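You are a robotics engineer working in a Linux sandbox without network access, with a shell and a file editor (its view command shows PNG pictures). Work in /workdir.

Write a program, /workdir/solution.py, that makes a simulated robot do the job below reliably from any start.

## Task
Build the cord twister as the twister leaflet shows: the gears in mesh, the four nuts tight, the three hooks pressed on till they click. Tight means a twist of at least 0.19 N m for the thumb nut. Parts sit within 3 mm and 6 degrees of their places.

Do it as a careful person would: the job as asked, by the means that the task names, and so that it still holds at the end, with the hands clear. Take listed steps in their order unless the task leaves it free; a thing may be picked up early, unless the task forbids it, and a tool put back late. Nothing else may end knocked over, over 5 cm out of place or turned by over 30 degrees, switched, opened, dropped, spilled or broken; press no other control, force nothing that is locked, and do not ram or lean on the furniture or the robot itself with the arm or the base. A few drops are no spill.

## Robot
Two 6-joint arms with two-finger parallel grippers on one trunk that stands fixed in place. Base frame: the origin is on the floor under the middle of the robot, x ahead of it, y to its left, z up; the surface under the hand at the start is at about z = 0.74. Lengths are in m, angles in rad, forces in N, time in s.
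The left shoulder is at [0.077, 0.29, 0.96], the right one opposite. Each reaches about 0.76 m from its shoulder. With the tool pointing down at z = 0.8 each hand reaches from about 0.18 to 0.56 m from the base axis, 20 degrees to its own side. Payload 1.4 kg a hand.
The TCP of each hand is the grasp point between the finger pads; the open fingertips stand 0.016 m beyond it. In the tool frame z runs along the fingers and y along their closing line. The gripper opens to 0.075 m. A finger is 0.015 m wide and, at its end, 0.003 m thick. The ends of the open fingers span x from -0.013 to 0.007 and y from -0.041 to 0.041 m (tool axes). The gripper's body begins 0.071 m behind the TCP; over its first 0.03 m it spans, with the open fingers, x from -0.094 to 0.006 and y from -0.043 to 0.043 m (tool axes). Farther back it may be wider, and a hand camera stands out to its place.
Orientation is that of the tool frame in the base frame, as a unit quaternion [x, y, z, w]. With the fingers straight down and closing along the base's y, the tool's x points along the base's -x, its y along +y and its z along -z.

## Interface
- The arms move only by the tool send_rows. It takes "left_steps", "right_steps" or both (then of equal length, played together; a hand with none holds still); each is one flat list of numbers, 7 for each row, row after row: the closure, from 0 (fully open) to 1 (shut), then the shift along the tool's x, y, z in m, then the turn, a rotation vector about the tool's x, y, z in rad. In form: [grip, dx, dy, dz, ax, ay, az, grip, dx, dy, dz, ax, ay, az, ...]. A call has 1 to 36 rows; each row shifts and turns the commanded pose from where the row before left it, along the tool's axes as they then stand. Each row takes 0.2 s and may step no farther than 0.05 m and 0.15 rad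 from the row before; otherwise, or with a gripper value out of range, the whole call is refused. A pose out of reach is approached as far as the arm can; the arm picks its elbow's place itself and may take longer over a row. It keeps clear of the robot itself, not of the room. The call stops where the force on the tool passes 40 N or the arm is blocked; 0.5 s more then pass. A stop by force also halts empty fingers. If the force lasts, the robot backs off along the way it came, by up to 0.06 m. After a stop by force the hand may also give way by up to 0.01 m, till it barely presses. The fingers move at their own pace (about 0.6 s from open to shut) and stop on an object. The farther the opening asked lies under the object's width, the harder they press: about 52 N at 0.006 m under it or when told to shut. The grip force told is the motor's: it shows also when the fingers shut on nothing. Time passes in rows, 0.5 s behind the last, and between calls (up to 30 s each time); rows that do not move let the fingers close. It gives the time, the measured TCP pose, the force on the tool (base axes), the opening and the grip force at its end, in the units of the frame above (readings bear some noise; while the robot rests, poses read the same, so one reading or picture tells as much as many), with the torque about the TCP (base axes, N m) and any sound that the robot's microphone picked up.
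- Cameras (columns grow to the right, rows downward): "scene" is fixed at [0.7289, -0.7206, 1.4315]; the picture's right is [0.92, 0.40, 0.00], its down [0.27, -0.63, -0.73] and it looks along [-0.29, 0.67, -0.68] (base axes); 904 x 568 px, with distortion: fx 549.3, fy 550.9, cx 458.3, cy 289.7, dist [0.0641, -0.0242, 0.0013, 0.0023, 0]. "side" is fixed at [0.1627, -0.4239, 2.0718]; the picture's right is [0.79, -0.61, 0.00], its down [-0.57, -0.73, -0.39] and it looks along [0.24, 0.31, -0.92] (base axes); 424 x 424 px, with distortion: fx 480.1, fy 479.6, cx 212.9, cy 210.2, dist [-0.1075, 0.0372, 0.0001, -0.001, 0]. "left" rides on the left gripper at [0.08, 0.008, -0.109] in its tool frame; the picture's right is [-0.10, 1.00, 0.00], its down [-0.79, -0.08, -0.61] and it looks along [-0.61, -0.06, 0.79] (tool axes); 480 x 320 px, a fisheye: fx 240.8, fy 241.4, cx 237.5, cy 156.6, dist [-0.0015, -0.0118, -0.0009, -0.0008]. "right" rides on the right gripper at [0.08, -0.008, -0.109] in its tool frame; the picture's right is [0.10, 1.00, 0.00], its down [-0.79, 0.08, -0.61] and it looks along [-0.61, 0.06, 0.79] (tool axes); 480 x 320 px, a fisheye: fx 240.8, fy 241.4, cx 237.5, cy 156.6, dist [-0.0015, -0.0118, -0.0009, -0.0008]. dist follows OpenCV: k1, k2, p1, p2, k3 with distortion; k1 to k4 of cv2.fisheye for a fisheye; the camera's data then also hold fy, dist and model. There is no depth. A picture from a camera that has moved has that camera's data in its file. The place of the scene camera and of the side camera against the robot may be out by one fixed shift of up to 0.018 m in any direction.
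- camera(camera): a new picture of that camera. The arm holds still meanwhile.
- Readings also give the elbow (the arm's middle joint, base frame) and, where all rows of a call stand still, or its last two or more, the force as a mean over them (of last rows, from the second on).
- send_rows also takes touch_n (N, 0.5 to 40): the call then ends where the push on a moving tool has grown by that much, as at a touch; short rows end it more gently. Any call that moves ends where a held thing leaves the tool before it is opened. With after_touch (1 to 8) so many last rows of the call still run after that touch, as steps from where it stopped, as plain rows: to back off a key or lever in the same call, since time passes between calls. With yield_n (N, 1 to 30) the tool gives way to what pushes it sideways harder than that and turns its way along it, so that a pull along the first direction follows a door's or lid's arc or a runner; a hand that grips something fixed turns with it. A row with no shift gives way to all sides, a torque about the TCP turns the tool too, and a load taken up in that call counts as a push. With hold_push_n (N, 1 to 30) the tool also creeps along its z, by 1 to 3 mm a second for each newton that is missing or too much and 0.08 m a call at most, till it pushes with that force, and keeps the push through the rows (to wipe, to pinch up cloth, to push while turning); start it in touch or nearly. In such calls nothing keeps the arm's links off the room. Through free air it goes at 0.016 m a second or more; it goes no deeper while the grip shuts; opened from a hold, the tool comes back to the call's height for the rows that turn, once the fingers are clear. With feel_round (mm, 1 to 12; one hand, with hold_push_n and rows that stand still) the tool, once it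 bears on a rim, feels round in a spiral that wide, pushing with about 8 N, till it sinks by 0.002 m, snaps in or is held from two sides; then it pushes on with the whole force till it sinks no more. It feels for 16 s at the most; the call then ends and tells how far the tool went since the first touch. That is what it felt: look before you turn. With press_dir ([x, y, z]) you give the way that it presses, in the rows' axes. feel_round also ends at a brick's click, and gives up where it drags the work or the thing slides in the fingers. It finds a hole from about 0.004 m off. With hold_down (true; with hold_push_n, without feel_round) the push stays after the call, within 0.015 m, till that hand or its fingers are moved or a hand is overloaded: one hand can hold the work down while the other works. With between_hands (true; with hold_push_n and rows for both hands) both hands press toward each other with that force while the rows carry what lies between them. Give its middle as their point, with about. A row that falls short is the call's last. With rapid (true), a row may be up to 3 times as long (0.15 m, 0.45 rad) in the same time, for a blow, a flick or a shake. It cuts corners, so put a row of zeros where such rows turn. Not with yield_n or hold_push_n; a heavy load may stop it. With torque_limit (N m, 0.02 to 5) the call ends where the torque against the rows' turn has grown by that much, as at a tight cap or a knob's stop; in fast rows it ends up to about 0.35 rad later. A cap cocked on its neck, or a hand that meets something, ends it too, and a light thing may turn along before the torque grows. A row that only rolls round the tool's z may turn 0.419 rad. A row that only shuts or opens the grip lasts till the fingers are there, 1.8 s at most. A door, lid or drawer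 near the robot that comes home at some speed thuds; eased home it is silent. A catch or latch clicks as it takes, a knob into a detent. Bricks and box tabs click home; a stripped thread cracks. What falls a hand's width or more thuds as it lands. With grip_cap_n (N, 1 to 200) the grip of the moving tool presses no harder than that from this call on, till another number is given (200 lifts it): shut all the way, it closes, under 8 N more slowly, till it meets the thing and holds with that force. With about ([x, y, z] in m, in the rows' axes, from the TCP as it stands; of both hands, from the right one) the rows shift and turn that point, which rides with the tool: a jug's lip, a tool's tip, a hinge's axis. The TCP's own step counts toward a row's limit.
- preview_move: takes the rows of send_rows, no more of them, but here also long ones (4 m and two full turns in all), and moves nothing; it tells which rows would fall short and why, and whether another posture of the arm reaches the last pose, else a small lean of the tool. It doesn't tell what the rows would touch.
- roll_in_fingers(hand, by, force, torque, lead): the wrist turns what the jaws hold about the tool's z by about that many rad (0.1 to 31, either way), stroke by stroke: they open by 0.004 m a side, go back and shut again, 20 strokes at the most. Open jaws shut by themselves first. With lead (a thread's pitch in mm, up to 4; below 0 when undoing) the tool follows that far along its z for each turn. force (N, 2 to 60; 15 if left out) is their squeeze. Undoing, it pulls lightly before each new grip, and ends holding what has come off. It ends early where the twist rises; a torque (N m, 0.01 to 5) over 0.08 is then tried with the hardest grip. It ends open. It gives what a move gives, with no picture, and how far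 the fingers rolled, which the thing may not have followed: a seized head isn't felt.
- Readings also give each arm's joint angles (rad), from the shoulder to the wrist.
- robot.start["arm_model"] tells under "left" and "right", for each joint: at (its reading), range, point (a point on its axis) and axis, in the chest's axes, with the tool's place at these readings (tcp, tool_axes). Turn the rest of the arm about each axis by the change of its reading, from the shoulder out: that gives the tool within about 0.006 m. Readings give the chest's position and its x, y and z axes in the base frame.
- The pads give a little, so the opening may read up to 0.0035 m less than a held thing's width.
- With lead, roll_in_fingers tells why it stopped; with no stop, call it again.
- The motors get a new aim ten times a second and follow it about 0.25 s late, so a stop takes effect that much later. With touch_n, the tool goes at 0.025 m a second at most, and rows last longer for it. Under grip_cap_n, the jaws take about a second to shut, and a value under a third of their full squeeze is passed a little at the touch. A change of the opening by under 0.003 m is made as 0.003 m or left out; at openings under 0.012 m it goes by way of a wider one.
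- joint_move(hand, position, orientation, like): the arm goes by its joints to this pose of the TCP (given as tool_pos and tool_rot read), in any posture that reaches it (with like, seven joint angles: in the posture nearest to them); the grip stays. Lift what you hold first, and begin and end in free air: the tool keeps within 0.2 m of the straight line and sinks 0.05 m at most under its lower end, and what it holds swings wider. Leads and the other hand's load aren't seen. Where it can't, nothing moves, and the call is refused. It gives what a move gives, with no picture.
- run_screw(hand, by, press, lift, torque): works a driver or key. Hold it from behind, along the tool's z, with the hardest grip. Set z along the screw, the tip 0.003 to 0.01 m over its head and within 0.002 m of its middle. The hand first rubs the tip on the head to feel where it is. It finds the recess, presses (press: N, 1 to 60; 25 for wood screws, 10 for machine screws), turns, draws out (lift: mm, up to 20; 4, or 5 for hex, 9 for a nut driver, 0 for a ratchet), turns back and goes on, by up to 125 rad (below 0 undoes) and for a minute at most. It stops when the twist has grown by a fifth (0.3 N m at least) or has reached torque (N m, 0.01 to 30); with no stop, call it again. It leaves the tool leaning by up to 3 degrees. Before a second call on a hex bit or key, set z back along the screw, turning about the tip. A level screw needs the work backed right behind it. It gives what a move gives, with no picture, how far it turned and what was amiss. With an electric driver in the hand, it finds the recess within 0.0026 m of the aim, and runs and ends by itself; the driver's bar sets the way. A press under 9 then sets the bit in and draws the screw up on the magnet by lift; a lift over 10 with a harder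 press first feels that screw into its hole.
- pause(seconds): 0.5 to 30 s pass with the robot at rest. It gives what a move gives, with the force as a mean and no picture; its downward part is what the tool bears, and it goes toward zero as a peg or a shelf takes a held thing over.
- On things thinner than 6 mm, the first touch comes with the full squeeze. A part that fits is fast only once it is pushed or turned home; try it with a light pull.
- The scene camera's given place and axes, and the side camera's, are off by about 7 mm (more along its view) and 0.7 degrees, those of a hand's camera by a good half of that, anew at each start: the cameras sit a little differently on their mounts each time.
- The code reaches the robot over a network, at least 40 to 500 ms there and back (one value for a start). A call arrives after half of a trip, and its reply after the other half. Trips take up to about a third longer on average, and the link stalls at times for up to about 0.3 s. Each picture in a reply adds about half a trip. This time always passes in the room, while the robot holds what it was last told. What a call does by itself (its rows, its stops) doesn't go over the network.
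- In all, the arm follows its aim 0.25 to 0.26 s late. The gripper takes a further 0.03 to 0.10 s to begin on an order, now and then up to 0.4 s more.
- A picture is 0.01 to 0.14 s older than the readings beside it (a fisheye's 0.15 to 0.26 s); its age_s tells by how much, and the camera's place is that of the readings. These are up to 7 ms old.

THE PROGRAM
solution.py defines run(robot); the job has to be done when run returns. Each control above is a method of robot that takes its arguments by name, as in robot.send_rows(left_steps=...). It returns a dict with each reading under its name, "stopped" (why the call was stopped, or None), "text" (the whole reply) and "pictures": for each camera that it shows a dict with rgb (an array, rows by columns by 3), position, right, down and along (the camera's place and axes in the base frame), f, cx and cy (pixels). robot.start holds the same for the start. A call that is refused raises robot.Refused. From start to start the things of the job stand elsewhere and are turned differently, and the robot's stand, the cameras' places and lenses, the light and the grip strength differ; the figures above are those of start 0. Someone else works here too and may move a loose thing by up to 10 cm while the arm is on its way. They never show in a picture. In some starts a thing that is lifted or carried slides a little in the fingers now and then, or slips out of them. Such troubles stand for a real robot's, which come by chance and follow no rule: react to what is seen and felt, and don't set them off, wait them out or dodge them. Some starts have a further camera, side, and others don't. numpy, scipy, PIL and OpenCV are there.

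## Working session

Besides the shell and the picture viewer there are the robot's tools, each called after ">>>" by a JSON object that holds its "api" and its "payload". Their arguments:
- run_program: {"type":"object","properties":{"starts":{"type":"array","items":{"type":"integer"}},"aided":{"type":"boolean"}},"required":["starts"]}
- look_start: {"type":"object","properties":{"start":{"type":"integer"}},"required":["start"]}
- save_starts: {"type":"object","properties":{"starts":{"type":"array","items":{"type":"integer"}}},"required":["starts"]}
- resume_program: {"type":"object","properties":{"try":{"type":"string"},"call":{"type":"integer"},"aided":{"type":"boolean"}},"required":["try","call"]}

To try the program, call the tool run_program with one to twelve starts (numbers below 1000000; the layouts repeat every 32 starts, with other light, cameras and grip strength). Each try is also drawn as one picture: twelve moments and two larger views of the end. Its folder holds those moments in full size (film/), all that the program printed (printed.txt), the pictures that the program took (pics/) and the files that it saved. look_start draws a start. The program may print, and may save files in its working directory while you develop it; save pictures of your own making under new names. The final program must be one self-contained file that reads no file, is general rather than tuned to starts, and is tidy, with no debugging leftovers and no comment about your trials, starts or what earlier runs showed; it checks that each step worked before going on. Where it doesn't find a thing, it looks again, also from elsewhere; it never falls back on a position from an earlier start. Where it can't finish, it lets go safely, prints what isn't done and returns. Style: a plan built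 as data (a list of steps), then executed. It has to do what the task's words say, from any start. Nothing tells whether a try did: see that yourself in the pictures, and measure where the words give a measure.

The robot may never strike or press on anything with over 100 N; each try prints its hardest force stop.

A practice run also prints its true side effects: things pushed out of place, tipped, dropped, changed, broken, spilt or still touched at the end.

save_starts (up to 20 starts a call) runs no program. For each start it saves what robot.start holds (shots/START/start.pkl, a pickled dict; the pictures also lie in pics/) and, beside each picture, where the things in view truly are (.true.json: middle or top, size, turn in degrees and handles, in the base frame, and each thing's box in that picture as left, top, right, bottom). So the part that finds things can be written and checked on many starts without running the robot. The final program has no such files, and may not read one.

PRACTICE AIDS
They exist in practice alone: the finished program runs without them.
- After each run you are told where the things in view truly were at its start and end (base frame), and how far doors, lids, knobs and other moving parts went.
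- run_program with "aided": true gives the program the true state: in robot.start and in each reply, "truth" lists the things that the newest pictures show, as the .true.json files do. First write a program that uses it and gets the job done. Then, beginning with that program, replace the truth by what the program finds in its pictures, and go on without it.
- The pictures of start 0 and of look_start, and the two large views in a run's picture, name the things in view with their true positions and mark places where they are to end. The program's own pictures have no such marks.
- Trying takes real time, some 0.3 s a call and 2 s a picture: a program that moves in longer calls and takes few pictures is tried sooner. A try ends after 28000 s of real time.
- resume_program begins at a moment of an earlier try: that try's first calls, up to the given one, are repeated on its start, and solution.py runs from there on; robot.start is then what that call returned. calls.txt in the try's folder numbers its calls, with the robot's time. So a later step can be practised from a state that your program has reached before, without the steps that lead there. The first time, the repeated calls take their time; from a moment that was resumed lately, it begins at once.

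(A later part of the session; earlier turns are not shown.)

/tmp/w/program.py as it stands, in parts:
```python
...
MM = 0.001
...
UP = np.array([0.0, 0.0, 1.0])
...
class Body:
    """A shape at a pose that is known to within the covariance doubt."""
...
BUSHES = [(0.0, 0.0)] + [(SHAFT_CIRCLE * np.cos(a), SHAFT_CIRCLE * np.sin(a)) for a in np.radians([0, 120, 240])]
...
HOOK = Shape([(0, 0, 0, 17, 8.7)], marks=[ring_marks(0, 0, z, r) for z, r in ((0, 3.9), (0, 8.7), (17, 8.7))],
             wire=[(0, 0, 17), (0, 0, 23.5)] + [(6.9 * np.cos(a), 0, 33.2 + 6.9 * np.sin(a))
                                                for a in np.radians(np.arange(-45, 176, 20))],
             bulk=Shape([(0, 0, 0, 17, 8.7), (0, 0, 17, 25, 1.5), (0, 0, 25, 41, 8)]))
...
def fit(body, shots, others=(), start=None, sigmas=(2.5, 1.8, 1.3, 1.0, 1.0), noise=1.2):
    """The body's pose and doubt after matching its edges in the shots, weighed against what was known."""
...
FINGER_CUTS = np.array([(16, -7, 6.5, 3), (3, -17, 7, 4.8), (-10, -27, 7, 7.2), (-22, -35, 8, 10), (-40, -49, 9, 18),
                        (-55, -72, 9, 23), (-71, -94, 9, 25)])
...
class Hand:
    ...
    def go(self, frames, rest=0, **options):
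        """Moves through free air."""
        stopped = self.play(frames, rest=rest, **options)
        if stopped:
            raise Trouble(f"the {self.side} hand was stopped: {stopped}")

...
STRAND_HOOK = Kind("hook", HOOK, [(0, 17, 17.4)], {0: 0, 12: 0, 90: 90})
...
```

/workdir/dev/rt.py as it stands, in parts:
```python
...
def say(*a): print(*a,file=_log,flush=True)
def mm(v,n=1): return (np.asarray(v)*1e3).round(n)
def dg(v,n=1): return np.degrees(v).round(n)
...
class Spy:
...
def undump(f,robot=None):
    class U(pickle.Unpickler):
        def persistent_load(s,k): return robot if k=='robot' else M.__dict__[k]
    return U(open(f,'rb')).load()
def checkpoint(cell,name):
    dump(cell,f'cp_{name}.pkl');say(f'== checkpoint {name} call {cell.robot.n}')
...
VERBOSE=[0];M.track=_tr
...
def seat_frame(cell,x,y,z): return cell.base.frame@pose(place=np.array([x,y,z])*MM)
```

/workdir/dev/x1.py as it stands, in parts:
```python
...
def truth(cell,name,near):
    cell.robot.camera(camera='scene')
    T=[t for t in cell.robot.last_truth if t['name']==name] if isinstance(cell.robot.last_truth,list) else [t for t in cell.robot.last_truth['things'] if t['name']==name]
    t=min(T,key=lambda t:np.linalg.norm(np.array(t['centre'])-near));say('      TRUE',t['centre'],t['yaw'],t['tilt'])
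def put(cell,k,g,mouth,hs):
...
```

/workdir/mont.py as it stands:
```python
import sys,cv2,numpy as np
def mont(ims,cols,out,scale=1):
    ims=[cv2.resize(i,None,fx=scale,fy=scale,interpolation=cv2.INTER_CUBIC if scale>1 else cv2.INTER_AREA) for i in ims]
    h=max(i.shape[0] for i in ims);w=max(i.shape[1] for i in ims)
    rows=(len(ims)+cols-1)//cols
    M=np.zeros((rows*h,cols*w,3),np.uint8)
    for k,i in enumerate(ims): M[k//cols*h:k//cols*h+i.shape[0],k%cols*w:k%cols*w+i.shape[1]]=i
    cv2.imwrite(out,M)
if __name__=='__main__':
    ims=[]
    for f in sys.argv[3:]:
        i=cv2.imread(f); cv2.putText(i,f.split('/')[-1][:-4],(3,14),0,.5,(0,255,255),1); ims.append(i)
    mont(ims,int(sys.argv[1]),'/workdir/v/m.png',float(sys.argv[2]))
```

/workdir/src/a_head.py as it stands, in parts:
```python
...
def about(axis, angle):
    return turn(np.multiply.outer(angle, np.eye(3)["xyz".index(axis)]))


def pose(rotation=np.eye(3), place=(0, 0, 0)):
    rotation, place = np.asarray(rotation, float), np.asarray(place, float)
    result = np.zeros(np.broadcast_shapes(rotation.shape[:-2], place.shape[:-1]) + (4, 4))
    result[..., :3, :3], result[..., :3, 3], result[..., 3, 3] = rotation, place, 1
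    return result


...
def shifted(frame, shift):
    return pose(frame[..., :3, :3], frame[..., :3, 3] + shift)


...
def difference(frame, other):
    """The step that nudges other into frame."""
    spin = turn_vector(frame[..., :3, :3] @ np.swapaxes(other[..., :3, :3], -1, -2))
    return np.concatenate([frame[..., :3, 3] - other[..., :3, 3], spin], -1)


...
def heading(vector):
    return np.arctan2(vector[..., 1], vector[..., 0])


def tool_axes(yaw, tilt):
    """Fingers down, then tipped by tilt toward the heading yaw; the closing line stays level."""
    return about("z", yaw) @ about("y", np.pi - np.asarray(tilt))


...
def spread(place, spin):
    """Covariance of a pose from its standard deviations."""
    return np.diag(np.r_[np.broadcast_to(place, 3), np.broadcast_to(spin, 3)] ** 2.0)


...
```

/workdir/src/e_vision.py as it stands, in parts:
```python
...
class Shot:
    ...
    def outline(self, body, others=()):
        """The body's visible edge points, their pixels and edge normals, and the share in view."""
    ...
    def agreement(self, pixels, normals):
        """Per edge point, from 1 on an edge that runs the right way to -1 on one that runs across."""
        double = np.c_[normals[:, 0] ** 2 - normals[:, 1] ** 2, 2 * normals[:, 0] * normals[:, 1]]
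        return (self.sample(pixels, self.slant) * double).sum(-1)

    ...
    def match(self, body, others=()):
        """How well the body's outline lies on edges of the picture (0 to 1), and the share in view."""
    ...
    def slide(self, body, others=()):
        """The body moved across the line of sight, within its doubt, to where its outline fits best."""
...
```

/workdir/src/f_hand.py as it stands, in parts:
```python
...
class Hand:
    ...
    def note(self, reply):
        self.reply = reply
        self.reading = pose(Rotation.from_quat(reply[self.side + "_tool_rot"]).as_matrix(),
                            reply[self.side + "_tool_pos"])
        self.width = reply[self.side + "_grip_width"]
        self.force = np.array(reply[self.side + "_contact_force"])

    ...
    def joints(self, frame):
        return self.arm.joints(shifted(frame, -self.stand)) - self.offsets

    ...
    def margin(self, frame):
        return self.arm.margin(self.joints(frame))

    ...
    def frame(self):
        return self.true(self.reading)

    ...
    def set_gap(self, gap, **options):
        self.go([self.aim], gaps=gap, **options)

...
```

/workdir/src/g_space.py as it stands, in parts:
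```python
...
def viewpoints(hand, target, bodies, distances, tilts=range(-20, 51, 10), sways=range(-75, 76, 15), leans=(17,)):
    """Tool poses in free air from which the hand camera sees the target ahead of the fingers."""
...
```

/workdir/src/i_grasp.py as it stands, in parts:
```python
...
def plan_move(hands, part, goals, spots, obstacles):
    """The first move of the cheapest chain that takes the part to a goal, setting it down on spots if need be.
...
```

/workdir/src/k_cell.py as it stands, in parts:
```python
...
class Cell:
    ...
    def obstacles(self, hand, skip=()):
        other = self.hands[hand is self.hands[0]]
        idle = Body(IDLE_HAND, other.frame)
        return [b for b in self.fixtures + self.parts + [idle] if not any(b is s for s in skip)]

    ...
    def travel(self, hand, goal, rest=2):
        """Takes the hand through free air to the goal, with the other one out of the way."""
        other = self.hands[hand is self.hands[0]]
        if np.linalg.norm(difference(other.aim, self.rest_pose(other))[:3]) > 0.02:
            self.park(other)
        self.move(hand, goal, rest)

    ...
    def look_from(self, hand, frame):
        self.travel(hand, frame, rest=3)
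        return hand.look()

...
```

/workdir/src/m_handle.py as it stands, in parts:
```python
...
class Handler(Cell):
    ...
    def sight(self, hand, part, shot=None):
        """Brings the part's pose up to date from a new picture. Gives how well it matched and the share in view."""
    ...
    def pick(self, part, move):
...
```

```bash
cd /workdir; cut -c1-140 runs/012_start5/log.txt | grep -v "camera\|send_rows l 1[0-9] \|w=3[34]"| head -100
```

```text
[np.float64(0.13), np.float64(0.53), np.float64(0.55), np.float64(0.56), np.float64(0.57), np.float64(0.57), np.float64(0.55), np.float64(0.
#383 t=584.8 send_rows r 15  p=[ 285.  -421.7  981.3] F=[1.2, -1.2, 0.6] T=[-0.02, 0.0, -0.01] w=35.2 g=0.2 
    track0 NUT sc 0.70 sh 1.00 moved [-1.3  0.4 -0.1]mm [-0.  0. -0.]deg sd [0.7 0.6 1.2] at [383.9  53.7 821.9]
    track1 NUT sc 0.66 sh 1.00 moved [-0.3 -0.5  0.3]mm [ 0.1  0.1 -0. ]deg sd [0.6 0.5 0.8] at [383.7  53.2 822.2]
#389 t=596.4 send_rows l 2  p=[382.6  60.  838. ] F=[0.3, -0.6, 0.1] T=[0.0, 0.0, -0.02] w=23.8 g=54.1 
#390 t=598.9 send_rows l 8  p=[381.4  60.4 838.4] F=[-1.2, 2.4, 0.8] T=[-0.26, -0.09, 0.0] w=23.8 g=53.9 
#391 t=601.3 send_rows l 8  p=[381.9  61.8 838.5] F=[2.0, -1.7, 2.1] T=[0.02, 0.19, 0.02] w=23.8 g=54.3 
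#392 t=603.8 send_rows l 8  p=[383.2  62.8 837.6] F=[0.4, -2.3, 3.0] T=[-0.08, 0.03, 0.01] w=23.8 g=54.0 
      TRUE [0.382, 0.057, 0.831] 170.0 0
#397 t=613.2 send_rows l 2  p=[382.4  59.5 838.3] F=[-2.2, 0.5, -0.4] T=[-0.06, -0.1, 0.02] w=23.6 g=53.7 
#398 t=615.6 send_rows l 8  p=[381.   60.6 838.2] F=[-1.0, 1.4, 0.6] T=[-0.17, -0.07, 0.06] w=23.6 g=54.3 
#399 t=618.1 send_rows l 8  p=[381.7  62.4 838.4] F=[-1.8, 0.6, 1.3] T=[-0.08, -0.07, -0.01] w=23.6 g=54.0 
#400 t=620.5 send_rows l 8  p=[383.4  63.2 838.2] F=[0.5, -0.5, 2.0] T=[-0.1, -0.15, 0.04] w=23.6 g=54.2 
      TRUE [0.382, 0.057, 0.831] 34.0 0
#405 t=630.0 send_rows l 2  p=[382.8  60.  837.8] F=[0.2, -0.6, -0.2] T=[-0.03, -0.01, -0.03] w=23.8 g=54.4 
#406 t=632.4 send_rows l 8  p=[381.8  61.1 837.8] F=[-1.0, -0.1, 0.1] T=[0.11, -0.13, -0.01] w=23.8 g=53.9 
#407 t=634.8 send_rows l 8  p=[381.4  62.1 837.9] F=[0.8, -0.5, 3.7] T=[-0.04, 0.0, 0.02] w=23.8 g=54.4 
#408 t=637.2 send_rows l 8  p=[383.7  63.5 837.6] F=[1.3, -2.3, 1.9] T=[0.06, 0.07, 0.01] w=23.6 g=54.2 
      TRUE [0.382, 0.057, 0.83] -103.0 0
#413 t=646.5 send_rows l 2  p=[383.   60.2 837.5] F=[0.6, 0.3, 0.2] T=[-0.05, -0.02, -0.03] w=23.8 g=53.9 
#414 t=649.0 send_rows l 8  p=[382.1  60.7 837.4] F=[-1.3, 1.6, 1.1] T=[-0.22, -0.03, 0.05] w=23.8 g=54.0 
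#415 t=651.4 send_rows l 8  p=[382.3  61.7 837.3] F=[-1.3, 0.8, 0.4] T=[-0.01, -0.18, 0.0] w=23.8 g=53.8 
#416 t=653.9 send_rows l 8  p=[383.4  63.  837. ] F=[-0.4, 0.2, -0.6] T=[-0.05, -0.09, 0.01] w=23.8 g=54.1 
      TRUE [0.382, 0.057, 0.83] 121.0 0
#421 t=663.3 send_rows l 2  p=[381.8  59.7 837.7] F=[1.6, -1.7, -0.4] T=[0.11, 0.15, -0.01] w=23.8 g=54.3 
#422 t=665.7 send_rows l 8  p=[380.8  60.3 837.6] F=[-2.3, 1.5, 1.1] T=[-0.2, -0.02, 0.04] w=23.8 g=54.0 
#423 t=668.2 send_rows l 8  p=[381.3  62.2 837.8] F=[-0.3, 0.8, 0.8] T=[0.0, 0.0, 0.02] w=23.6 g=54.6 
#424 t=670.6 send_rows l 8  p=[383.4  63.4 837.3] F=[1.1, -0.2, 2.3] T=[0.01, 0.09, 0.02] w=23.6 g=53.8 
      TRUE [0.382, 0.057, 0.829] -17.0 0
#429 t=680.0 send_rows l 2  p=[382.   59.6 837.5] F=[-0.2, -0.8, 0.0] T=[0.03, 0.03, -0.01] w=23.6 g=53.8 
#430 t=682.5 send_rows l 8  p=[380.6  60.4 837.8] F=[-1.4, 1.9, 3.7] T=[-0.29, 0.05, -0.01] w=23.6 g=53.6 
#431 t=684.9 send_rows l 8  p=[381.1  62.4 837.9] F=[-0.5, 0.1, 2.8] T=[-0.1, 0.02, 0.05] w=23.6 g=53.9 
#432 t=687.4 send_rows l 8  p=[383.3  63.8 837.4] F=[0.4, -1.0, 4.7] T=[-0.06, 0.01, -0.01] w=23.6 g=53.3 
      TRUE [0.382, 0.057, 0.829] -154.0 0
#437 t=696.9 send_rows l 2  p=[382.1  59.8 836.1] F=[-0.5, -1.0, 0.4] T=[0.02, 0.0, -0.02] w=23.6 g=53.9 
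#438 t=699.4 send_rows l 8  p=[380.7  60.9 836.3] F=[-0.8, -0.3, 0.3] T=[0.01, -0.03, 0.03] w=23.6 g=54.5 
#439 t=701.8 send_rows l 8  p=[380.8  62.3 836.5] F=[0.9, -1.3, 2.3] T=[-0.03, 0.05, 0.08] w=23.6 g=53.8 
#440 t=704.2 send_rows l 8  p=[383.4  63.6 836. ] F=[-0.9, 0.9, 0.4] T=[0.0, -0.27, 0.03] w=23.6 g=53.8 
      TRUE [0.382, 0.057, 0.829] 70.0 0
#445 t=713.7 send_rows l 2  p=[382.   59.6 837.1] F=[-0.1, 0.1, 0.3] T=[0.02, -0.01, -0.02] w=23.6 g=53.8 
#446 t=716.1 send_rows l 8  p=[380.5  60.5 837.2] F=[-2.6, 1.6, 1.6] T=[-0.24, -0.01, 0.05] w=23.6 g=53.9 
#447 t=718.6 send_rows l 8  p=[381.5  62.2 837.1] F=[0.7, -0.1, 2.1] T=[0.03, -0.04, 0.04] w=23.6 g=54.1 
#448 t=721.0 send_rows l 8  p=[383.5  63.7 836.6] F=[1.4, -0.2, 1.8] T=[-0.12, -0.27, 0.01] w=23.6 g=54.3 
      TRUE [0.382, 0.057, 0.828] -67.0 0
#453 t=730.4 send_rows l 2  p=[382.4  59.9 835.6] F=[0.3, -0.5, 0.0] T=[0.11, 0.07, 0.0] w=23.6 g=53.9 
#454 t=732.8 send_rows l 8  p=[381.   60.3 835.6] F=[-2.1, 1.7, 1.5] T=[-0.15, -0.05, 0.04] w=23.6 g=54.1 
#455 t=735.3 send_rows l 8  p=[381.6  62.3 835.6] F=[1.8, -0.5, 3.3] T=[-0.05, 0.15, 0.05] w=23.6 g=54.7 
#456 t=737.8 send_rows l 8  p=[383.5  63.7 835.2] F=[1.8, -2.5, 3.6] T=[0.14, 0.15, 0.05] w=23.6 g=54.0 
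      TRUE [0.382, 0.057, 0.828] 156.0 0
#461 t=747.4 send_rows l 2  p=[381.7  59.9 835.5] F=[0.2, -1.1, -0.4] T=[-0.04, 0.0, 0.0] w=23.2 g=54.4 
#462 t=749.9 send_rows l 8  p=[380.5  60.7 835.8] F=[-1.2, 1.4, 0.0] T=[-0.11, -0.01, 0.06] w=23.2 g=53.9 
#463 t=752.3 send_rows l 8  p=[381.1  62.5 836. ] F=[1.3, -0.7, 2.7] T=[-0.02, 0.02, -0.02] w=23.2 g=53.9 
#464 t=754.7 send_rows l 8  p=[383.1  64.  835.3] F=[1.9, -1.0, 1.2] T=[0.14, 0.2, 0.04] w=23.2 g=53.8 
      TRUE [0.382, 0.057, 0.828] 18.0 0
#469 t=764.1 send_rows l 2  p=[382.   60.1 835.2] F=[-2.2, 0.6, 0.6] T=[-0.16, -0.02, 0.01] w=23.0 g=53.4 
#470 t=766.6 send_rows l 8  p=[380.4  60.8 835.6] F=[0.7, -0.9, 1.7] T=[-0.19, 0.14, 0.03] w=22.4 g=53.5 
#471 t=769.0 send_rows l 8  p=[381.   62.9 835.5] F=[1.2, -0.5, 2.3] T=[-0.07, -0.02, 0.02] w=22.4 g=54.0 
#472 t=771.5 send_rows l 8  p=[382.6  63.6 835.3] F=[2.8, -2.5, 1.7] T=[0.29, 0.33, 0.06] w=22.4 g=54.2 
      TRUE [0.382, 0.057, 0.827] -126.0 0
#477 t=780.9 send_rows l 2  p=[382.   60.  834.8] F=[0.1, -0.8, 2.7] T=[-0.06, -0.15, -0.03] w=22.4 g=53.8 
#478 t=783.3 send_rows l 8  p=[380.7  60.4 835.2] F=[-0.4, 2.3, 3.5] T=[-0.28, -0.01, 0.06] w=22.2 g=54.0 
#479 t=785.8 send_rows l 8  p=[381.3  62.1 835.2] F=[-0.7, 1.4, 2.4] T=[-0.23, 0.04, 0.08] w=22.2 g=54.2 
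#480 t=788.2 send_rows l 8  p=[382.7  62.9 834.9] F=[-0.3, 0.7, 3.1] T=[-0.14, -0.06, 0.04] w=22.2 g=53.9 
      TRUE [0.382, 0.057, 0.827] 98.0 0
#485 t=797.6 send_rows l 2  p=[383.2  60.3 835.1] F=[0.5, 0.5, 0.5] T=[-0.06, -0.07, -0.01] w=22.4 g=53.7 
#486 t=800.0 send_rows l 8  p=[383.   59.9 835.3] F=[1.2, -1.0, 3.4] T=[0.09, 0.12, 0.05] w=22.2 g=54.0 
#487 t=802.5 send_rows l 8  p=[382.6  60.1 835.2] F=[1.0, 0.3, 2.2] T=[-0.22, 0.11, 0.08] w=22.0 g=53.5 
#488 t=804.9 send_rows l 8  p=[382.3  61.  834.8] F=[-0.1, 0.2, 2.2] T=[-0.14, -0.03, 0.0] w=22.0 g=53.8 
      TRUE [0.382, 0.057, 0.826] -37.0 0
#493 t=814.4 send_rows l 2  p=[383.3  60.8 834.8] F=[1.9, -0.9, 3.1] T=[0.12, 0.13, -0.01] w=22.4 g=53.8 
#494 t=816.8 send_rows l 8  p=[382.9  60.1 834.9] F=[-1.4, 1.5, 2.1] T=[0.06, -0.02, 0.08] w=22.2 g=53.8 
#495 t=819.3 send_rows l 8  p=[382.4  60.  834.9] F=[0.2, 1.1, 4.0] T=[-0.23, 0.11, 0.08] w=22.2 g=53.7 
#496 t=821.7 send_rows l 8  p=[383.1  62.  834.8] F=[1.6, -2.1, 4.0] T=[0.07, 0.23, 0.04] w=22.2 g=53.3 
      TRUE [0.382, 0.057, 0.826] -174.0 0
#501 t=831.2 send_rows l 2  p=[384.5  60.9 834.8] F=[1.4, -1.0, 0.8] T=[0.05, 0.02, -0.04] w=22.0 g=54.0 
#502 t=833.6 send_rows l 8  p=[383.9  59.4 835.1] F=[3.5, -1.6, 4.6] T=[0.06, 0.14, 0.02] w=22.0 g=54.1 
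#503 t=836.1 send_rows l 8  p=[383.2  59.  834.9] F=[-0.5, 0.2, 3.2] T=[-0.19, 0.07, 0.05] w=22.0 g=53.9 
#504 t=838.5 send_rows l 8  p=[382.4  60.5 834.5] F=[0.1, 0.3, 5.1] T=[-0.14, 0.06, 0.04] w=22.0 g=54.0 
      TRUE [0.382, 0.057, 0.826] 53.0 0
#509 t=848.0 send_rows l 2  p=[382.2  59.8 834.9] F=[1.2, -0.3, 1.2] T=[-0.01, 0.08, -0.02] w=22.4 g=53.9 
#510 t=850.4 send_rows l 8  p=[381.7  60.2 834.9] F=[1.8, -0.7, 5.2] T=[-0.01, 0.09, 0.04] w=22.4 g=53.9 
#511 t=852.8 send_rows l 8  p=[381.7  61.  835.1] F=[1.9, -1.4, 5.8] T=[-0.06, 0.18, 0.03] w=22.2 g=54.1 
#512 t=855.3 send_rows l 8  p=[382.8  62.4 834.6] F=[2.4, -0.8, 4.0] T=[0.07, 0.18, 0.07] w=22.2 g=54.3 
      TRUE [0.381, 0.057, 0.825] -82.0 0
```

```bash
cd /workdir; cat > solution.py <<'E'
exec(open('/workdir/dev/rt.py').read());exec(open('/workdir/dev/x1.py').read())
def run(robot):
    robot=Spy(robot,515);cell=undump('/workdir/runs/010_start5/cp_nut.pkl',robot);VERBOSE[0]=2
    for h in cell.hands: h.note(robot.start);h.command=h.reading;h.gap=h.width
    hand=cell.hands[0];p=cell.parts[-1];p.frame=pose(place=[.3837,.0532,.8162]);p.doubt=spread(.001,.005);p.seen_from=None
    def tool(yaw,z):
        A=tool_axes(yaw,.1);return pose(A,p.frame[:3,3]+[0,0,z+.010]-A@[0,0,.009])
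    y0=heading(p.frame[:3,3]-hand.arm.root)
    hand.go([tool(y0,.003)],rest=2);cell.sight(hand,p);say('tool z',hand.frame[2,3])
    z=.002
    for k in range(4):
        hand.go([tool(y0+a,z) for a in np.linspace(0,1.2,10)],rest=1)
        hand.set_gap(0,rest=1);done=False
        for a in np.arange(1.1,-1.21,-.1):
            hand.go([tool(y0+a,z)],rest=1);lag=difference(hand.aim,hand.frame)[5];say('     lag',dg(lag))
            if abs(lag)>.25 or abs(hand.reply['left_ft_torque'][2])>.6: done=True;break
        truth(cell,'thumb nut',p.middle)
        hand.set_gap(.034,rest=1)
        hand.go([tool(y0+b,z) for b in np.linspace(a,0,10)],rest=1)
        truth(cell,'thumb nut',p.middle)
        if done: break
    hand.go([tool(y0,.03)],rest=1)
    checkpoint(cell,'tight')
E
```

```text
(no output)
```

>>> {"api": "resume_program", "payload": {"try": "012_start5", "call": 515, "aided": true}}

```text
start 5: the program ran to its end; ended at 879 s after 13 calls; force stops 0; side effects: none; picture: runs/013_start5/film.png
truly, at the start (base frame, m): drive gear middle [0.539, 0.395, 0.783], turned 103.0 degrees; small gear middle [0.415, 0.29, 0.8], turned -90.0 degrees; small gear middle [0.355, 0.29, 0.8], turned -90.0 degrees; small gear middle [0.295, 0.29, 0.8], turned -90.0 degrees; spacer middle [0.373, -0.033, 0.766], turned 15.0 degrees; spacer middle [0.323, -0.025, 0.766], turned -96.0 degrees; spacer middle [0.312, -0.184, 0.766], turned 34.0 degrees; spacer middle [0.307, -0.138, 0.766], turned 159.0 degrees; gear cover middle [0.472, -0.107, 0.775], turned -90.0 degrees; thumb nut middle [0.322, 0.023, 0.755], turned -70.0 degrees; thumb nut middle [0.229, 0.132, 0.751], turned 63.0 degrees; thumb nut middle [0.341, -0.265, 0.747], turned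 42.0 degrees; thumb nut middle [0.396, -0.224, 0.747], turned -178.0 degrees; strand hook middle [0.257, 0.218, 0.756], turned 117.0 degrees; strand hook middle [0.284, 0.355, 0.756], turned -38.0 degrees; strand hook middle [0.274, 0.396, 0.756], turned 25.0 degrees
truly, at the end (base frame, m): drive gear middle [0.44, 0.115, 0.791], turned 91.0 degrees; small gear middle [0.48, 0.115, 0.805], turned -112.0 degrees; small gear middle [0.419, 0.15, 0.805], turned -114.0 degrees; small gear middle [0.419, 0.08, 0.805], turned -123.0 degrees; spacer middle [0.498, 0.173, 0.796], turned 39.0 degrees; spacer middle [0.497, 0.057, 0.796], turned -71.0 degrees; spacer middle [0.381, 0.058, 0.796], turned -8.0 degrees; spacer middle [0.382, 0.174, 0.796], turned -161.0 degrees; gear cover middle [0.439, 0.116, 0.825], turned -91.0 degrees; thumb nut middle [0.381, 0.057, 0.825], turned -97.0 degrees; thumb nut middle [0.228, 0.133, 0.751], turned 61.0 degrees; thumb nut middle [0.341, -0.265, 0.747], turned 42.0 degrees; thumb nut middle [0.396, -0.224, 0.747], turned -178.0 degrees; strand hook middle [0.257, 0.218, 0.756], turned 117.0 degrees; strand hook middle [0.284, 0.355, 0.756], turned -38.0 degrees; strand hook middle [0.274, 0.397, 0.756], turned 25.0 degrees
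```

```bash
cd /workdir; cut -c1-200 runs/013_start5/log.txt | grep -v "camera" | paste -sd' ' | sed 's/#/\n#/g; s/send_rows//g' | cut -c1-160 | tail -48
```

```text
#516 t=862.1  l 3  p=[382.   60.8 838.5] F=[-0.2, 0.4, 0.0] T=[-0.01, 0.01, -0.03] w=34.2 g=0.0      track0 NUT sc 0.70 sh 1.00 moved [-0.5  1.2  0.2]mm [-0.1  
#518 t=865.7  l 11  p=[382.   61.  835.9] F=[0.4, -0.3, -0.8] T=[0.06, 0.0, -0.02] w=34.2 g=0.1  
#519 t=867.2  l 2  p=[383.2  60.7 836. ] F=[-1.1, 1.1, 0.1] T=[-0.24, -0.27, -0.04] w=22.4 g=54.0  
#520 t=868.4  l 2  p=[382.7  60.1 835.9] F=[-0.2, -0.4, 0.2] T=[0.09, 0.02, 0.31] w=22.2 g=53.8       lag -2.6 
#521 t=869.6  l 2  p=[382.4  59.8 836.1] F=[-1.8, -0.3, 0.1] T=[-0.01, 0.01, 0.44] w=22.4 g=53.6       lag -3.2 
#522 t=870.9  l 2  p=[382.3  59.6 836.3] F=[-1.4, 1.0, 0.7] T=[-0.02, 0.0, 0.51] w=22.4 g=54.3       lag -3.8 
#523 t=872.2  l 2  p=[382.2  59.3 836.5] F=[0.6, -0.4, 0.8] T=[-0.23, 0.0, 0.66] w=22.4 g=54.3       lag -4.1       TRUE [0.381, 0.057, 0.825] -96.0 0 
#525 t=874.1  l 2  p=[381.8  61.4 836.2] F=[-0.6, 0.7, 0.0] T=[0.0, 0.0, 0.03] w=34.4 g=0.0  
#526 t=877.1  l 11  p=[381.9  62.6 836.9] F=[0.9, -0.5, -0.3] T=[0.04, 0.04, -0.01] w=34.4 g=0.0        TRUE [0.381, 0.057, 0.825] -97.0 0 
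#528 t=878.9  l 2  p=[381.   62.8 863.6] F=[0.2, 0.1, 0.4] T=[-0.01, -0.02, -0.04] w=34.4 g=0.0  == checkpoint tight call 528
```

```bash
cd /workdir; cat >> dev/x1.py <<'E'
def search(sh,s,c,rots,doubt,keep=6):
    out=[]
    for R in rots:
        b=Body(sh,pose(R,c-R@sh.middle),doubt);F=s.slide(b);_,px,n,_=s.outline(Body(sh,F))
        if len(px)>8: out.append((s.agreement(px,n).mean(),b,F))
    out.sort(key=lambda o:-o[0]);res=[]
    for _,b,F in out[:keep]:
        f=fit(b,[s],start=F);res.append((s.match(f)[0],f))
    return max(res,key=lambda r:r[0]) if res else (0,None)
def touch(cell,hand,point,tilt):
    A=tool_axes(heading(point-hand.arm.root),tilt);tips=np.array([(x,0,z) for z,a,b,_ in FINGER_CUTS for x in(a,b)])*MM@A.T
    low=tips[tips[:,2].argmin()];T=pose(A,point-low)
    if hand.margin(T)<.02: say('no reach');return
    hand.gap=0.004;cell.travel(hand,shifted(T,.02*UP));hand.go([shifted(T,.008*UP)],rest=1);o=[]
    for h in range(6,-11,-2):
        hand.go([shifted(T,h*MM*UP)],rest=2);o.append(f'{h}:{(hand.frame[2,3]-T[2,3])*1e3:.1f}({hand.force[2]:.0f})')
    say('TOUCH',hand.side,dg(tilt),mm(point),' '.join(o));hand.go([shifted(T,.02*UP)])
E
cat > solution.py <<'E'
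exec(open('/workdir/dev/rt.py').read());exec(open('/workdir/dev/x1.py').read())
def run(robot):
    robot=Spy(robot,528);cell=undump('/workdir/runs/013_start5/cp_tight.pkl',robot);VERBOSE[0]=2
    hand=cell.hands[0];p=cell.parts[-1]
    def tool(yaw,z):
        A=tool_axes(yaw,.1);return pose(A,p.frame[:3,3]+[0,0,z+.010]-A@[0,0,.009])
    y0=heading(p.frame[:3,3]-hand.arm.root)
    z=.001
    hand.go([tool(y0+a,z) for a in np.linspace(0,1.2,10)],rest=1)
    hand.set_gap(0,rest=1)
    for a in np.arange(1.05,-.31,-.15):
        hand.go([tool(y0+a,z)],rest=1);lag=difference(hand.aim,hand.frame)[5];say('     lag',dg(lag))
    truth(cell,'thumb nut',p.middle)
    hand.set_gap(.034,rest=1);hand.go([shifted(hand.aim,.03*UP)])
    for tl in (.1,.6): touch(cell,hand,seat_frame(cell,-52,0,39.5)[:3,3],tl)
    for tl in (.1,.6): touch(cell,hand,seat_frame(cell,-130,60,-30)[:3,3],tl)
    best=[]
    for p in [p for p in cell.parts if p.kind is STRAND_HOOK]:
        V=viewpoints(hand,p.middle,cell.obstacles(hand),(.16,));V=V[np.argsort(V[:,2,2]+.1*abs(hand.joints(V)[:,5]))]
        s=cell.look_from(hand,V[0])
        sc,b=search(HOOK,s,p.middle,[about('z',y)@about('y',np.pi/2)@about('z',sp) for y in np.radians(np.arange(0,360,15)) for sp in np.radians(np.arange(0,360,60))],spread([.003,.003,.002],.1))
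        p.frame,p.doubt=b.frame,b.doubt;cell.sight(hand,p,s);say('hook',sc,p.frame[:3,2],p.middle)
    checkpoint(cell,'hooks')
    for p in [p for p in cell.parts if p.kind is STRAND_HOOK]:
      for x,y in BUSHES[1:]:
        m=plan_move(cell.hands,p,[(seat_frame(cell,x,y,42),0)],[],lambda h:cell.obstacles(h,[p]))
        say(mm(p.middle),x,y,m and (m.cost,m.hand.side,dg(np.arctan2(-m.pick[2,0],-m.pick[2,2])),dg(np.arctan2(-m.put[2,0],-m.put[2,2]))))
E
```

```text
(no output)
```

>>> {"api": "resume_program", "payload": {"try": "013_start5", "call": 528, "aided": true}}

```text
start 5: the program crashed; ended at 892 s after 8 calls; force stops 0; side effects: twister nut is still touched; picture: runs/014_start5/film.png
truly, at the start (base frame, m): drive gear middle [0.539, 0.395, 0.783], turned 103.0 degrees; small gear middle [0.415, 0.29, 0.8], turned -90.0 degrees; small gear middle [0.355, 0.29, 0.8], turned -90.0 degrees; small gear middle [0.295, 0.29, 0.8], turned -90.0 degrees; spacer middle [0.373, -0.033, 0.766], turned 15.0 degrees; spacer middle [0.323, -0.025, 0.766], turned -96.0 degrees; spacer middle [0.312, -0.184, 0.766], turned 34.0 degrees; spacer middle [0.307, -0.138, 0.766], turned 159.0 degrees; gear cover middle [0.472, -0.107, 0.775], turned -90.0 degrees; thumb nut middle [0.322, 0.023, 0.755], turned -70.0 degrees; thumb nut middle [0.229, 0.132, 0.751], turned 63.0 degrees; thumb nut middle [0.341, -0.265, 0.747], turned 42.0 degrees; thumb nut middle [0.396, -0.224, 0.747], turned -178.0 degrees; strand hook middle [0.257, 0.218, 0.756], turned 117.0 degrees; strand hook middle [0.284, 0.355, 0.756], turned -38.0 degrees; strand hook middle [0.274, 0.396, 0.756], turned 25.0 degrees
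truly, at the end (base frame, m): drive gear middle [0.439, 0.115, 0.791], turned 91.0 degrees; small gear middle [0.48, 0.115, 0.805], turned -111.0 degrees; small gear middle [0.419, 0.15, 0.805], turned -114.0 degrees; small gear middle [0.419, 0.08, 0.805], turned -125.0 degrees; spacer middle [0.497, 0.173, 0.796], turned 39.0 degrees; spacer middle [0.497, 0.057, 0.796], turned -71.0 degrees; spacer middle [0.381, 0.058, 0.796], turned -8.0 degrees; spacer middle [0.382, 0.174, 0.796], turned -161.0 degrees; gear cover middle [0.439, 0.115, 0.825], turned -91.0 degrees; thumb nut middle [0.381, 0.057, 0.825], turned -100.0 degrees; thumb nut middle [0.228, 0.133, 0.751], turned 61.0 degrees; thumb nut middle [0.341, -0.265, 0.747], turned 42.0 degrees; thumb nut middle [0.396, -0.224, 0.747], turned -178.0 degrees; strand hook middle [0.257, 0.218, 0.756], turned 117.0 degrees; strand hook middle [0.284, 0.355, 0.756], turned -38.0 degrees; strand hook middle [0.274, 0.397, 0.756], turned 25.0 degrees
Traceback (most recent call last):
  File "solution.py", line 12, in run
    hand.go([tool(y0+a,z)],rest=1);lag=difference(hand.aim,hand.frame)[5];say('     lag',dg(lag))
    ~~~~~~~^^^^^^^^^^^^^^^^^^^^^^^
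  File "/workdir/runs/014_start5/program.py", line 652, in go
    raise Trouble(f"the {self.side} hand was stopped: {stopped}")
prog.Trouble: the left hand was stopped: stopped in row 3 (left hand): the held thing left the tool; the commanded pose is now the measured one
```

```bash
cd /workdir; head -24 runs/014_start5/log.txt | paste -sd' ' | sed 's/#/\n#/g; s/send_rows//g' | cut -c1-260;  grep -v "^#" runs/014_start5/log.txt | tail -22 | cut -c1-200
```

```text
#529 t=882.4  l 11  p=[383.7  61.6 834.7] F=[2.0, -1.1, 0.2] T=[0.01, 0.0, 0.01] w=34.4 g=0.0  
#530 t=883.8  l 2  p=[383.9  61.2 835.1] F=[1.3, -0.5, 0.5] T=[0.04, 0.07, -0.09] w=23.6 g=53.3  
#531 t=885.2  l 3  p=[384.3  60.6 835.3] F=[-0.5, -0.2, 0.0] T=[0.03, -0.01, 0.05] w=23.2 g=54.5       lag -1.2 
#532 t=886.7  l 3  p=[384.   59.9 835.9] F=[3.3, -1.1, 2.0] T=[0.1, 0.09, 0.19] w=22.0 g=53.9       lag -1.2 
#533 t=888.1  l 3  p=[384.5  59.9 835.6] F=[-0.9, -0.1, 0.0] T=[0.18, 0.01, 0.62] w=22.4 g=54.0       lag -4.5 
#534 t=889.5  l 3  p=[385.7  59.6 835.8] F=[-0.2, 0.7, -0.4] T=[-0.07, 0.1, 0.58] w=23.0 g=54.0       lag -4.0 
#535 t=891.0  l 3  p=[387.5  59.1 836. ] F=[2.7, -1.3, 1.2] T=[0.04, 0.0, 0.37] w=23.4 g=54.4       lag -2.8 
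#536 t=892.2  l 3  p=[397.5  56.8 835.7] F=[1.3, 0.8, 0.8] T=[0.03, -0.04, 0.03] w=0.0 g=38.0 stopped in row 3 (left hand): the held thing left the tool; the commanded pose is now the measured one
     lag -1.2
     lag -1.2
     lag -4.5
     lag -4.0
     lag -2.8
```

```bash
cd /workdir; python3 - <<'E'
s=open('solution.py').read()
a=s.index("    def tool(yaw,z)");b=s.index("    for tl in (.1,.6): touch")
open('solution.py','w').write(s[:a]+s[b:])
E
```

```text
(no output)
```

>>> {"api": "resume_program", "payload": {"try": "013_start5", "call": 528, "aided": true}}

```text
start 5: the program crashed; ended at 927 s after 32 calls; force stops 1, the hardest at 44 N; side effects: twister cover is still touched; picture: runs/015_start5/film.png
truly, at the start (base frame, m): drive gear middle [0.539, 0.395, 0.783], turned 103.0 degrees; small gear middle [0.415, 0.29, 0.8], turned -90.0 degrees; small gear middle [0.355, 0.29, 0.8], turned -90.0 degrees; small gear middle [0.295, 0.29, 0.8], turned -90.0 degrees; spacer middle [0.373, -0.033, 0.766], turned 15.0 degrees; spacer middle [0.323, -0.025, 0.766], turned -96.0 degrees; spacer middle [0.312, -0.184, 0.766], turned 34.0 degrees; spacer middle [0.307, -0.138, 0.766], turned 159.0 degrees; gear cover middle [0.472, -0.107, 0.775], turned -90.0 degrees; thumb nut middle [0.322, 0.023, 0.755], turned -70.0 degrees; thumb nut middle [0.229, 0.132, 0.751], turned 63.0 degrees; thumb nut middle [0.341, -0.265, 0.747], turned 42.0 degrees; thumb nut middle [0.396, -0.224, 0.747], turned -178.0 degrees; strand hook middle [0.257, 0.218, 0.756], turned 117.0 degrees; strand hook middle [0.284, 0.355, 0.756], turned -38.0 degrees; strand hook middle [0.274, 0.396, 0.756], turned 25.0 degrees
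truly, at the end (base frame, m): drive gear middle [0.44, 0.115, 0.791], turned 91.0 degrees; small gear middle [0.48, 0.115, 0.805], turned -112.0 degrees; small gear middle [0.42, 0.15, 0.805], turned -114.0 degrees; small gear middle [0.419, 0.08, 0.805], turned -123.0 degrees; spacer middle [0.498, 0.173, 0.796], turned 39.0 degrees; spacer middle [0.498, 0.057, 0.796], turned -71.0 degrees; spacer middle [0.381, 0.058, 0.796], turned -9.0 degrees; spacer middle [0.383, 0.174, 0.796], turned -162.0 degrees; gear cover middle [0.44, 0.115, 0.825], turned -91.0 degrees; thumb nut middle [0.382, 0.057, 0.825], turned -96.0 degrees; thumb nut middle [0.228, 0.133, 0.75], turned 61.0 degrees; thumb nut middle [0.341, -0.265, 0.747], turned 42.0 degrees; thumb nut middle [0.396, -0.224, 0.747], turned -178.0 degrees; strand hook middle [0.258, 0.218, 0.756], turned 117.0 degrees; strand hook middle [0.284, 0.355, 0.756], turned -38.0 degrees; strand hook middle [0.274, 0.397, 0.756], turned 25.0 degrees
Traceback (most recent call last):
  File "solution.py", line 6, in run
    for tl in (.1,.6): touch(cell,hand,seat_frame(cell,-130,60,-30)[:3,3],tl)
                       ~~~~~^^^^^^^^^^^^^^^^^^^^^^^^^^^^^^^^^^^^^^^^^^^^^^^^^
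  File "<string>", line 37, in touch
  File "/workdir/runs/015_start5/program.py", line 652, in go
    raise Trouble(f"the {self.side} hand was stopped: {stopped}")
prog.Trouble: the left hand was stopped: stopped in row 2 (left hand): the force on the tool passed its limit at 44 N (the readings are from after the stop); the commanded pose is now the measured one
```

```bash
cd /workdir; grep -v "^#" runs/015_start5/log.txt | tail -22 | cut -c1-200
```

```text
TOUCH left 5.7 [392.1 111.2 815.5] 6:4.9(0) 4:2.4(-0) 2:2.1(4) 0:1.9(5) -2:1.4(11) -4:1.1(13) -6:0.6(17) -8:0.2(21) -10:-0.1(22)
TOUCH left 34.4 [392.1 111.2 815.5] 6:6.3(0) 4:3.4(-0) 2:2.5(4) 0:2.3(3) -2:2.0(5) -4:1.7(7) -6:1.3(7) -8:1.0(10) -10:1.0(10)
```

```bash
cd /workdir; tail -9 runs/015_start5/log.txt | cut -c1-200; python3 -c "
import cv2,glob
from mont import mont
fs=sorted(glob.glob('runs/015_start5/film/*'));print(fs[-3:])
im=cv2.imread([f for f in fs if 'end' not in f][-1]);print(im.shape)
"
```

```text
#552 t=914.3 send_rows l 1  p=[388.1 121.4 846.2] F=[0.3, -0.1, -1.4] T=[0.01, -0.01, -0.01] w=4.8 g=0.1 
#553 t=917.4 send_rows l 11  p=[317.9 176.1 783.4] F=[-0.3, 0.7, 0.4] T=[-0.03, 0.04, -0.01] w=4.8 g=0.0 
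#554 t=918.6 send_rows l 2  p=[317.4 177.5 776.1] F=[-4.5, -0.2, 21.4] T=[-0.14, -1.42, -0.04] w=4.8 g=0.0 
#555 t=920.1 send_rows l 3  p=[317.9 177.6 775.5] F=[-5.4, 0.6, 25.7] T=[-0.19, -1.62, -0.03] w=4.8 g=0.0 
#556 t=921.5 send_rows l 3  p=[317.7 178.1 774.8] F=[-6.6, -0.9, 27.0] T=[-0.18, -1.62, -0.01] w=4.8 g=0.0 
#557 t=923.0 send_rows l 3  p=[317.2 178.4 773.1] F=[-5.6, -0.9, 28.2] T=[-0.19, -1.75, -0.04] w=4.8 g=0.0 
#558 t=924.4 send_rows l 3  p=[316.8 178.8 772.1] F=[-7.8, -0.7, 30.8] T=[-0.25, -2.04, -0.03] w=4.6 g=0.1 
#559 t=925.9 send_rows l 3  p=[316.5 179.1 771.6] F=[-9.8, 0.6, 37.2] T=[-0.27, -2.36, -0.06] w=4.6 g=0.2 
#560 t=927.1 send_rows l 3  p=[315.8 179.6 774.8] F=[-3.0, -0.9, 10.9] T=[-0.04, -0.72, -0.06] w=4.8 g=0.0 stops so far: 1, the hardest at 44 N | stopped in row 2 (left hand): the force on the tool pa
['runs/015_start5/film/09_927s.png', 'runs/015_start5/film/10_927s.png', 'runs/015_start5/film/11_927s.png']
(400, 640, 3)
```

View /workdir/runs/015_start5/film.png

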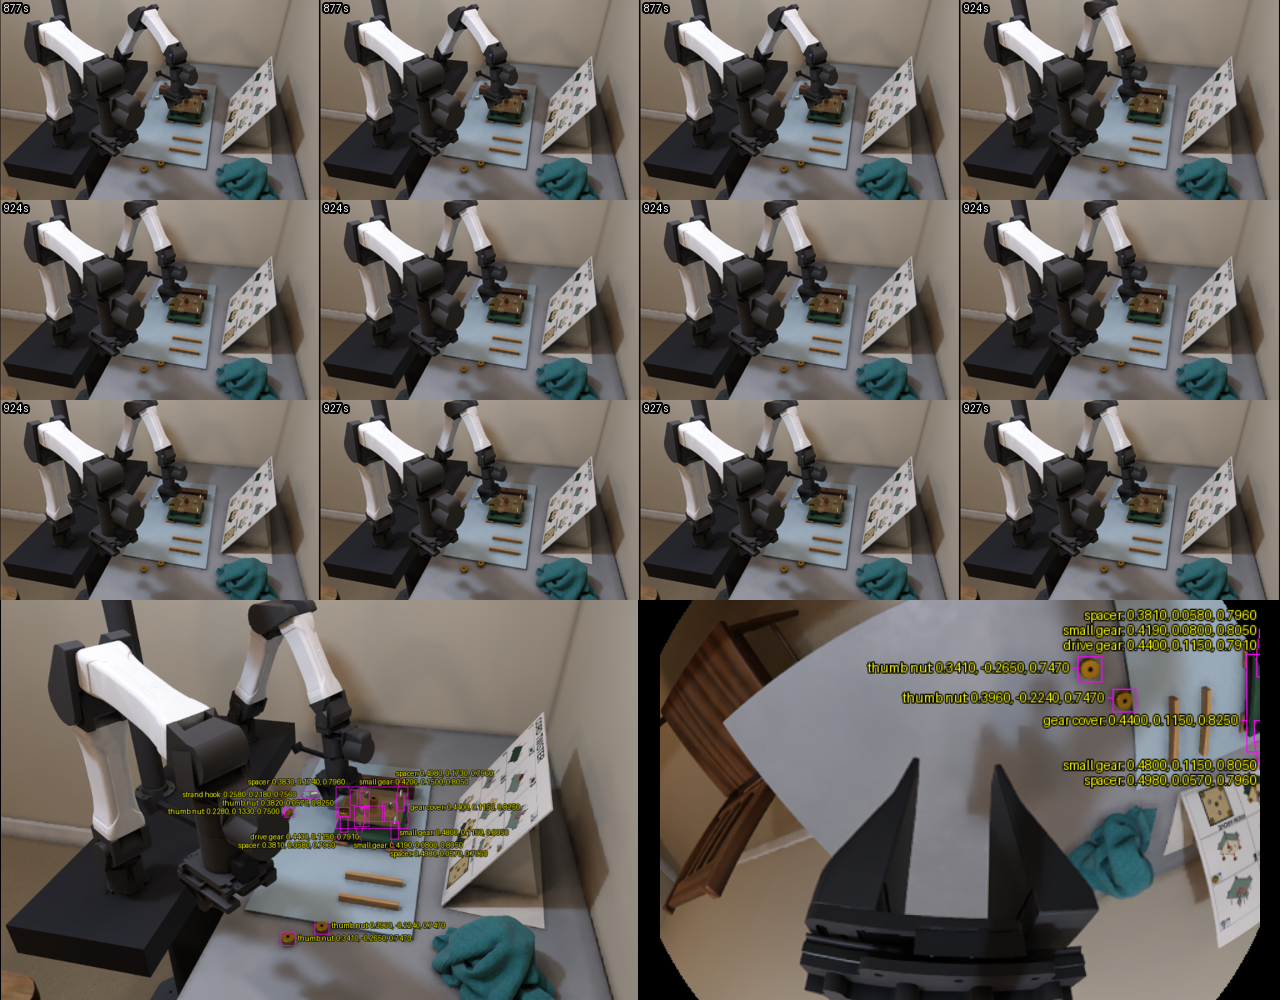

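```bash
cd /workdir; sed -i '/touch(cell/d' solution.py; cat solution.py | tail -12 | cut -c1-100
```

```text
    hand=cell.hands[0];p=cell.parts[-1]
    best=[]
    for p in [p for p in cell.parts if p.kind is STRAND_HOOK]:
        V=viewpoints(hand,p.middle,cell.obstacles(hand),(.16,));V=V[np.argsort(V[:,2,2]+.1*abs(hand.
        s=cell.look_from(hand,V[0])
        sc,b=search(HOOK,s,p.middle,[about('z',y)@about('y',np.pi/2)@about('z',sp) for y in np.radia
        p.frame,p.doubt=b.frame,b.doubt;cell.sight(hand,p,s);say('hook',sc,p.frame[:3,2],p.middle)
    checkpoint(cell,'hooks')
    for p in [p for p in cell.parts if p.kind is STRAND_HOOK]:
      for x,y in BUSHES[1:]:
        m=plan_move(cell.hands,p,[(seat_frame(cell,x,y,42),0)],[],lambda h:cell.obstacles(h,[p]))
        say(mm(p.middle),x,y,m and (m.cost,m.hand.side,dg(np.arctan2(-m.pick[2,0],-m.pick[2,2])),dg(
```

>>> {"api": "resume_program", "payload": {"try": "013_start5", "call": 528, "aided": true}}

```text
start 5: the program ran to its end; ended at 891 s after 6 calls; force stops 0; side effects: none; picture: runs/016_start5/film.png
truly, at the start (base frame, m): drive gear middle [0.539, 0.395, 0.783], turned 103.0 degrees; small gear middle [0.415, 0.29, 0.8], turned -90.0 degrees; small gear middle [0.355, 0.29, 0.8], turned -90.0 degrees; small gear middle [0.295, 0.29, 0.8], turned -90.0 degrees; spacer middle [0.373, -0.033, 0.766], turned 15.0 degrees; spacer middle [0.323, -0.025, 0.766], turned -96.0 degrees; spacer middle [0.312, -0.184, 0.766], turned 34.0 degrees; spacer middle [0.307, -0.138, 0.766], turned 159.0 degrees; gear cover middle [0.472, -0.107, 0.775], turned -90.0 degrees; thumb nut middle [0.322, 0.023, 0.755], turned -70.0 degrees; thumb nut middle [0.229, 0.132,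 0.751], turned 63.0 degrees; thumb nut middle [0.341, -0.265, 0.747], turned 42.0 degrees; thumb nut middle [0.396, -0.224, 0.747], turned -178.0 degrees; strand hook middle [0.257, 0.218, 0.756], turned 117.0 degrees; strand hook middle [0.284, 0.355, 0.756], turned -38.0 degrees; strand hook middle [0.274, 0.396, 0.756], turned 25.0 degrees
truly, at the end (base frame, m): drive gear middle [0.44, 0.115, 0.791], turned 91.0 degrees; small gear middle [0.48, 0.115, 0.805], turned -112.0 degrees; small gear middle [0.419, 0.15, 0.805], turned -114.0 degrees; small gear middle [0.419, 0.08, 0.805], turned -123.0 degrees; spacer middle [0.498, 0.173, 0.796], turned 39.0 degrees; spacer middle [0.497, 0.057, 0.796], turned -71.0 degrees; spacer middle [0.381, 0.058, 0.796], turned -8.0 degrees; spacer middle [0.382, 0.174, 0.796], turned -161.0 degrees; gear cover middle [0.439, 0.116, 0.825], turned -91.0 degrees; thumb nut middle [0.381, 0.057, 0.825], turned -97.0 degrees; thumb nut middle [0.228, 0.133, 0.751], turned 61.0 degrees; thumb nut middle [0.341, -0.265, 0.747], turned 42.0 degrees; thumb nut middle [0.396, -0.224, 0.747], turned -178.0 degrees; strand hook middle [0.257, 0.218, 0.756], turned 117.0 degrees; strand hook middle [0.284, 0.355, 0.756], turned -38.0 degrees; strand hook middle [0.274, 0.397, 0.756], turned 25.0 degrees
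```

```bash
cd /workdir; grep -v "^#" runs/016_start5/log.txt | tail -22 | cut -c1-200
```

```text
    track0 HOOK sc 0.55 sh 1.00 moved [-0.2  0.   0.4]mm [ 0.4  0.3 -0.2]deg sd [0.8 0.4 1.3] at [277.2 225.5 758.1]
hook 0.5491200314655713 [-0.8844 -0.4668 -0.0021] [0.2595 0.2162 0.7581]
    track1 HOOK sc 0.34 sh 1.00 moved [ 0.2  0.3 -0.5]mm [-3.   2.5  0.3]deg sd [0.9 1.  2. ] at [295.6 374.5 755.6]
hook 0.35859789641438405 [-0.6926 -0.7006  0.1716] [0.2817 0.3605 0.7591]
    track2 HOOK sc 0.55 sh 1.00 moved [-0. -0.  0.]mm [-0.1 -0.  -0.1]deg sd [0.6 0.3 1.8] at [285.2 377.7 756.1]
hook 0.5518688355954793 [-0.4204  0.9071 -0.0212] [0.2768 0.3958 0.7556]
== checkpoint hooks call 534
[259.5 216.2 758.1] 40.5 0.0 None
[259.5 216.2 758.1] -20.24999999999999 35.074028853269766 None
[259.5 216.2 758.1] -20.250000000000018 -35.07402885326975 None
[281.7 360.5 759.1] 40.5 0.0 None
[281.7 360.5 759.1] -20.24999999999999 35.074028853269766 None
[281.7 360.5 759.1] -20.250000000000018 -35.07402885326975 None
[276.8 395.8 755.6] 40.5 0.0 (np.float64(1.4404093474204402), 'left', np.float64(-21.2), np.float64(70.0))
[276.8 395.8 755.6] -20.24999999999999 35.074028853269766 (np.float64(1.3789836254547405), 'left', np.float64(-16.2), np.float64(75.0))
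[276.8 395.8 755.6] -20.250000000000018 -35.07402885326975 (np.float64(1.3501380745008293), 'left', np.float64(-21.2), np.float64(70.0))
```

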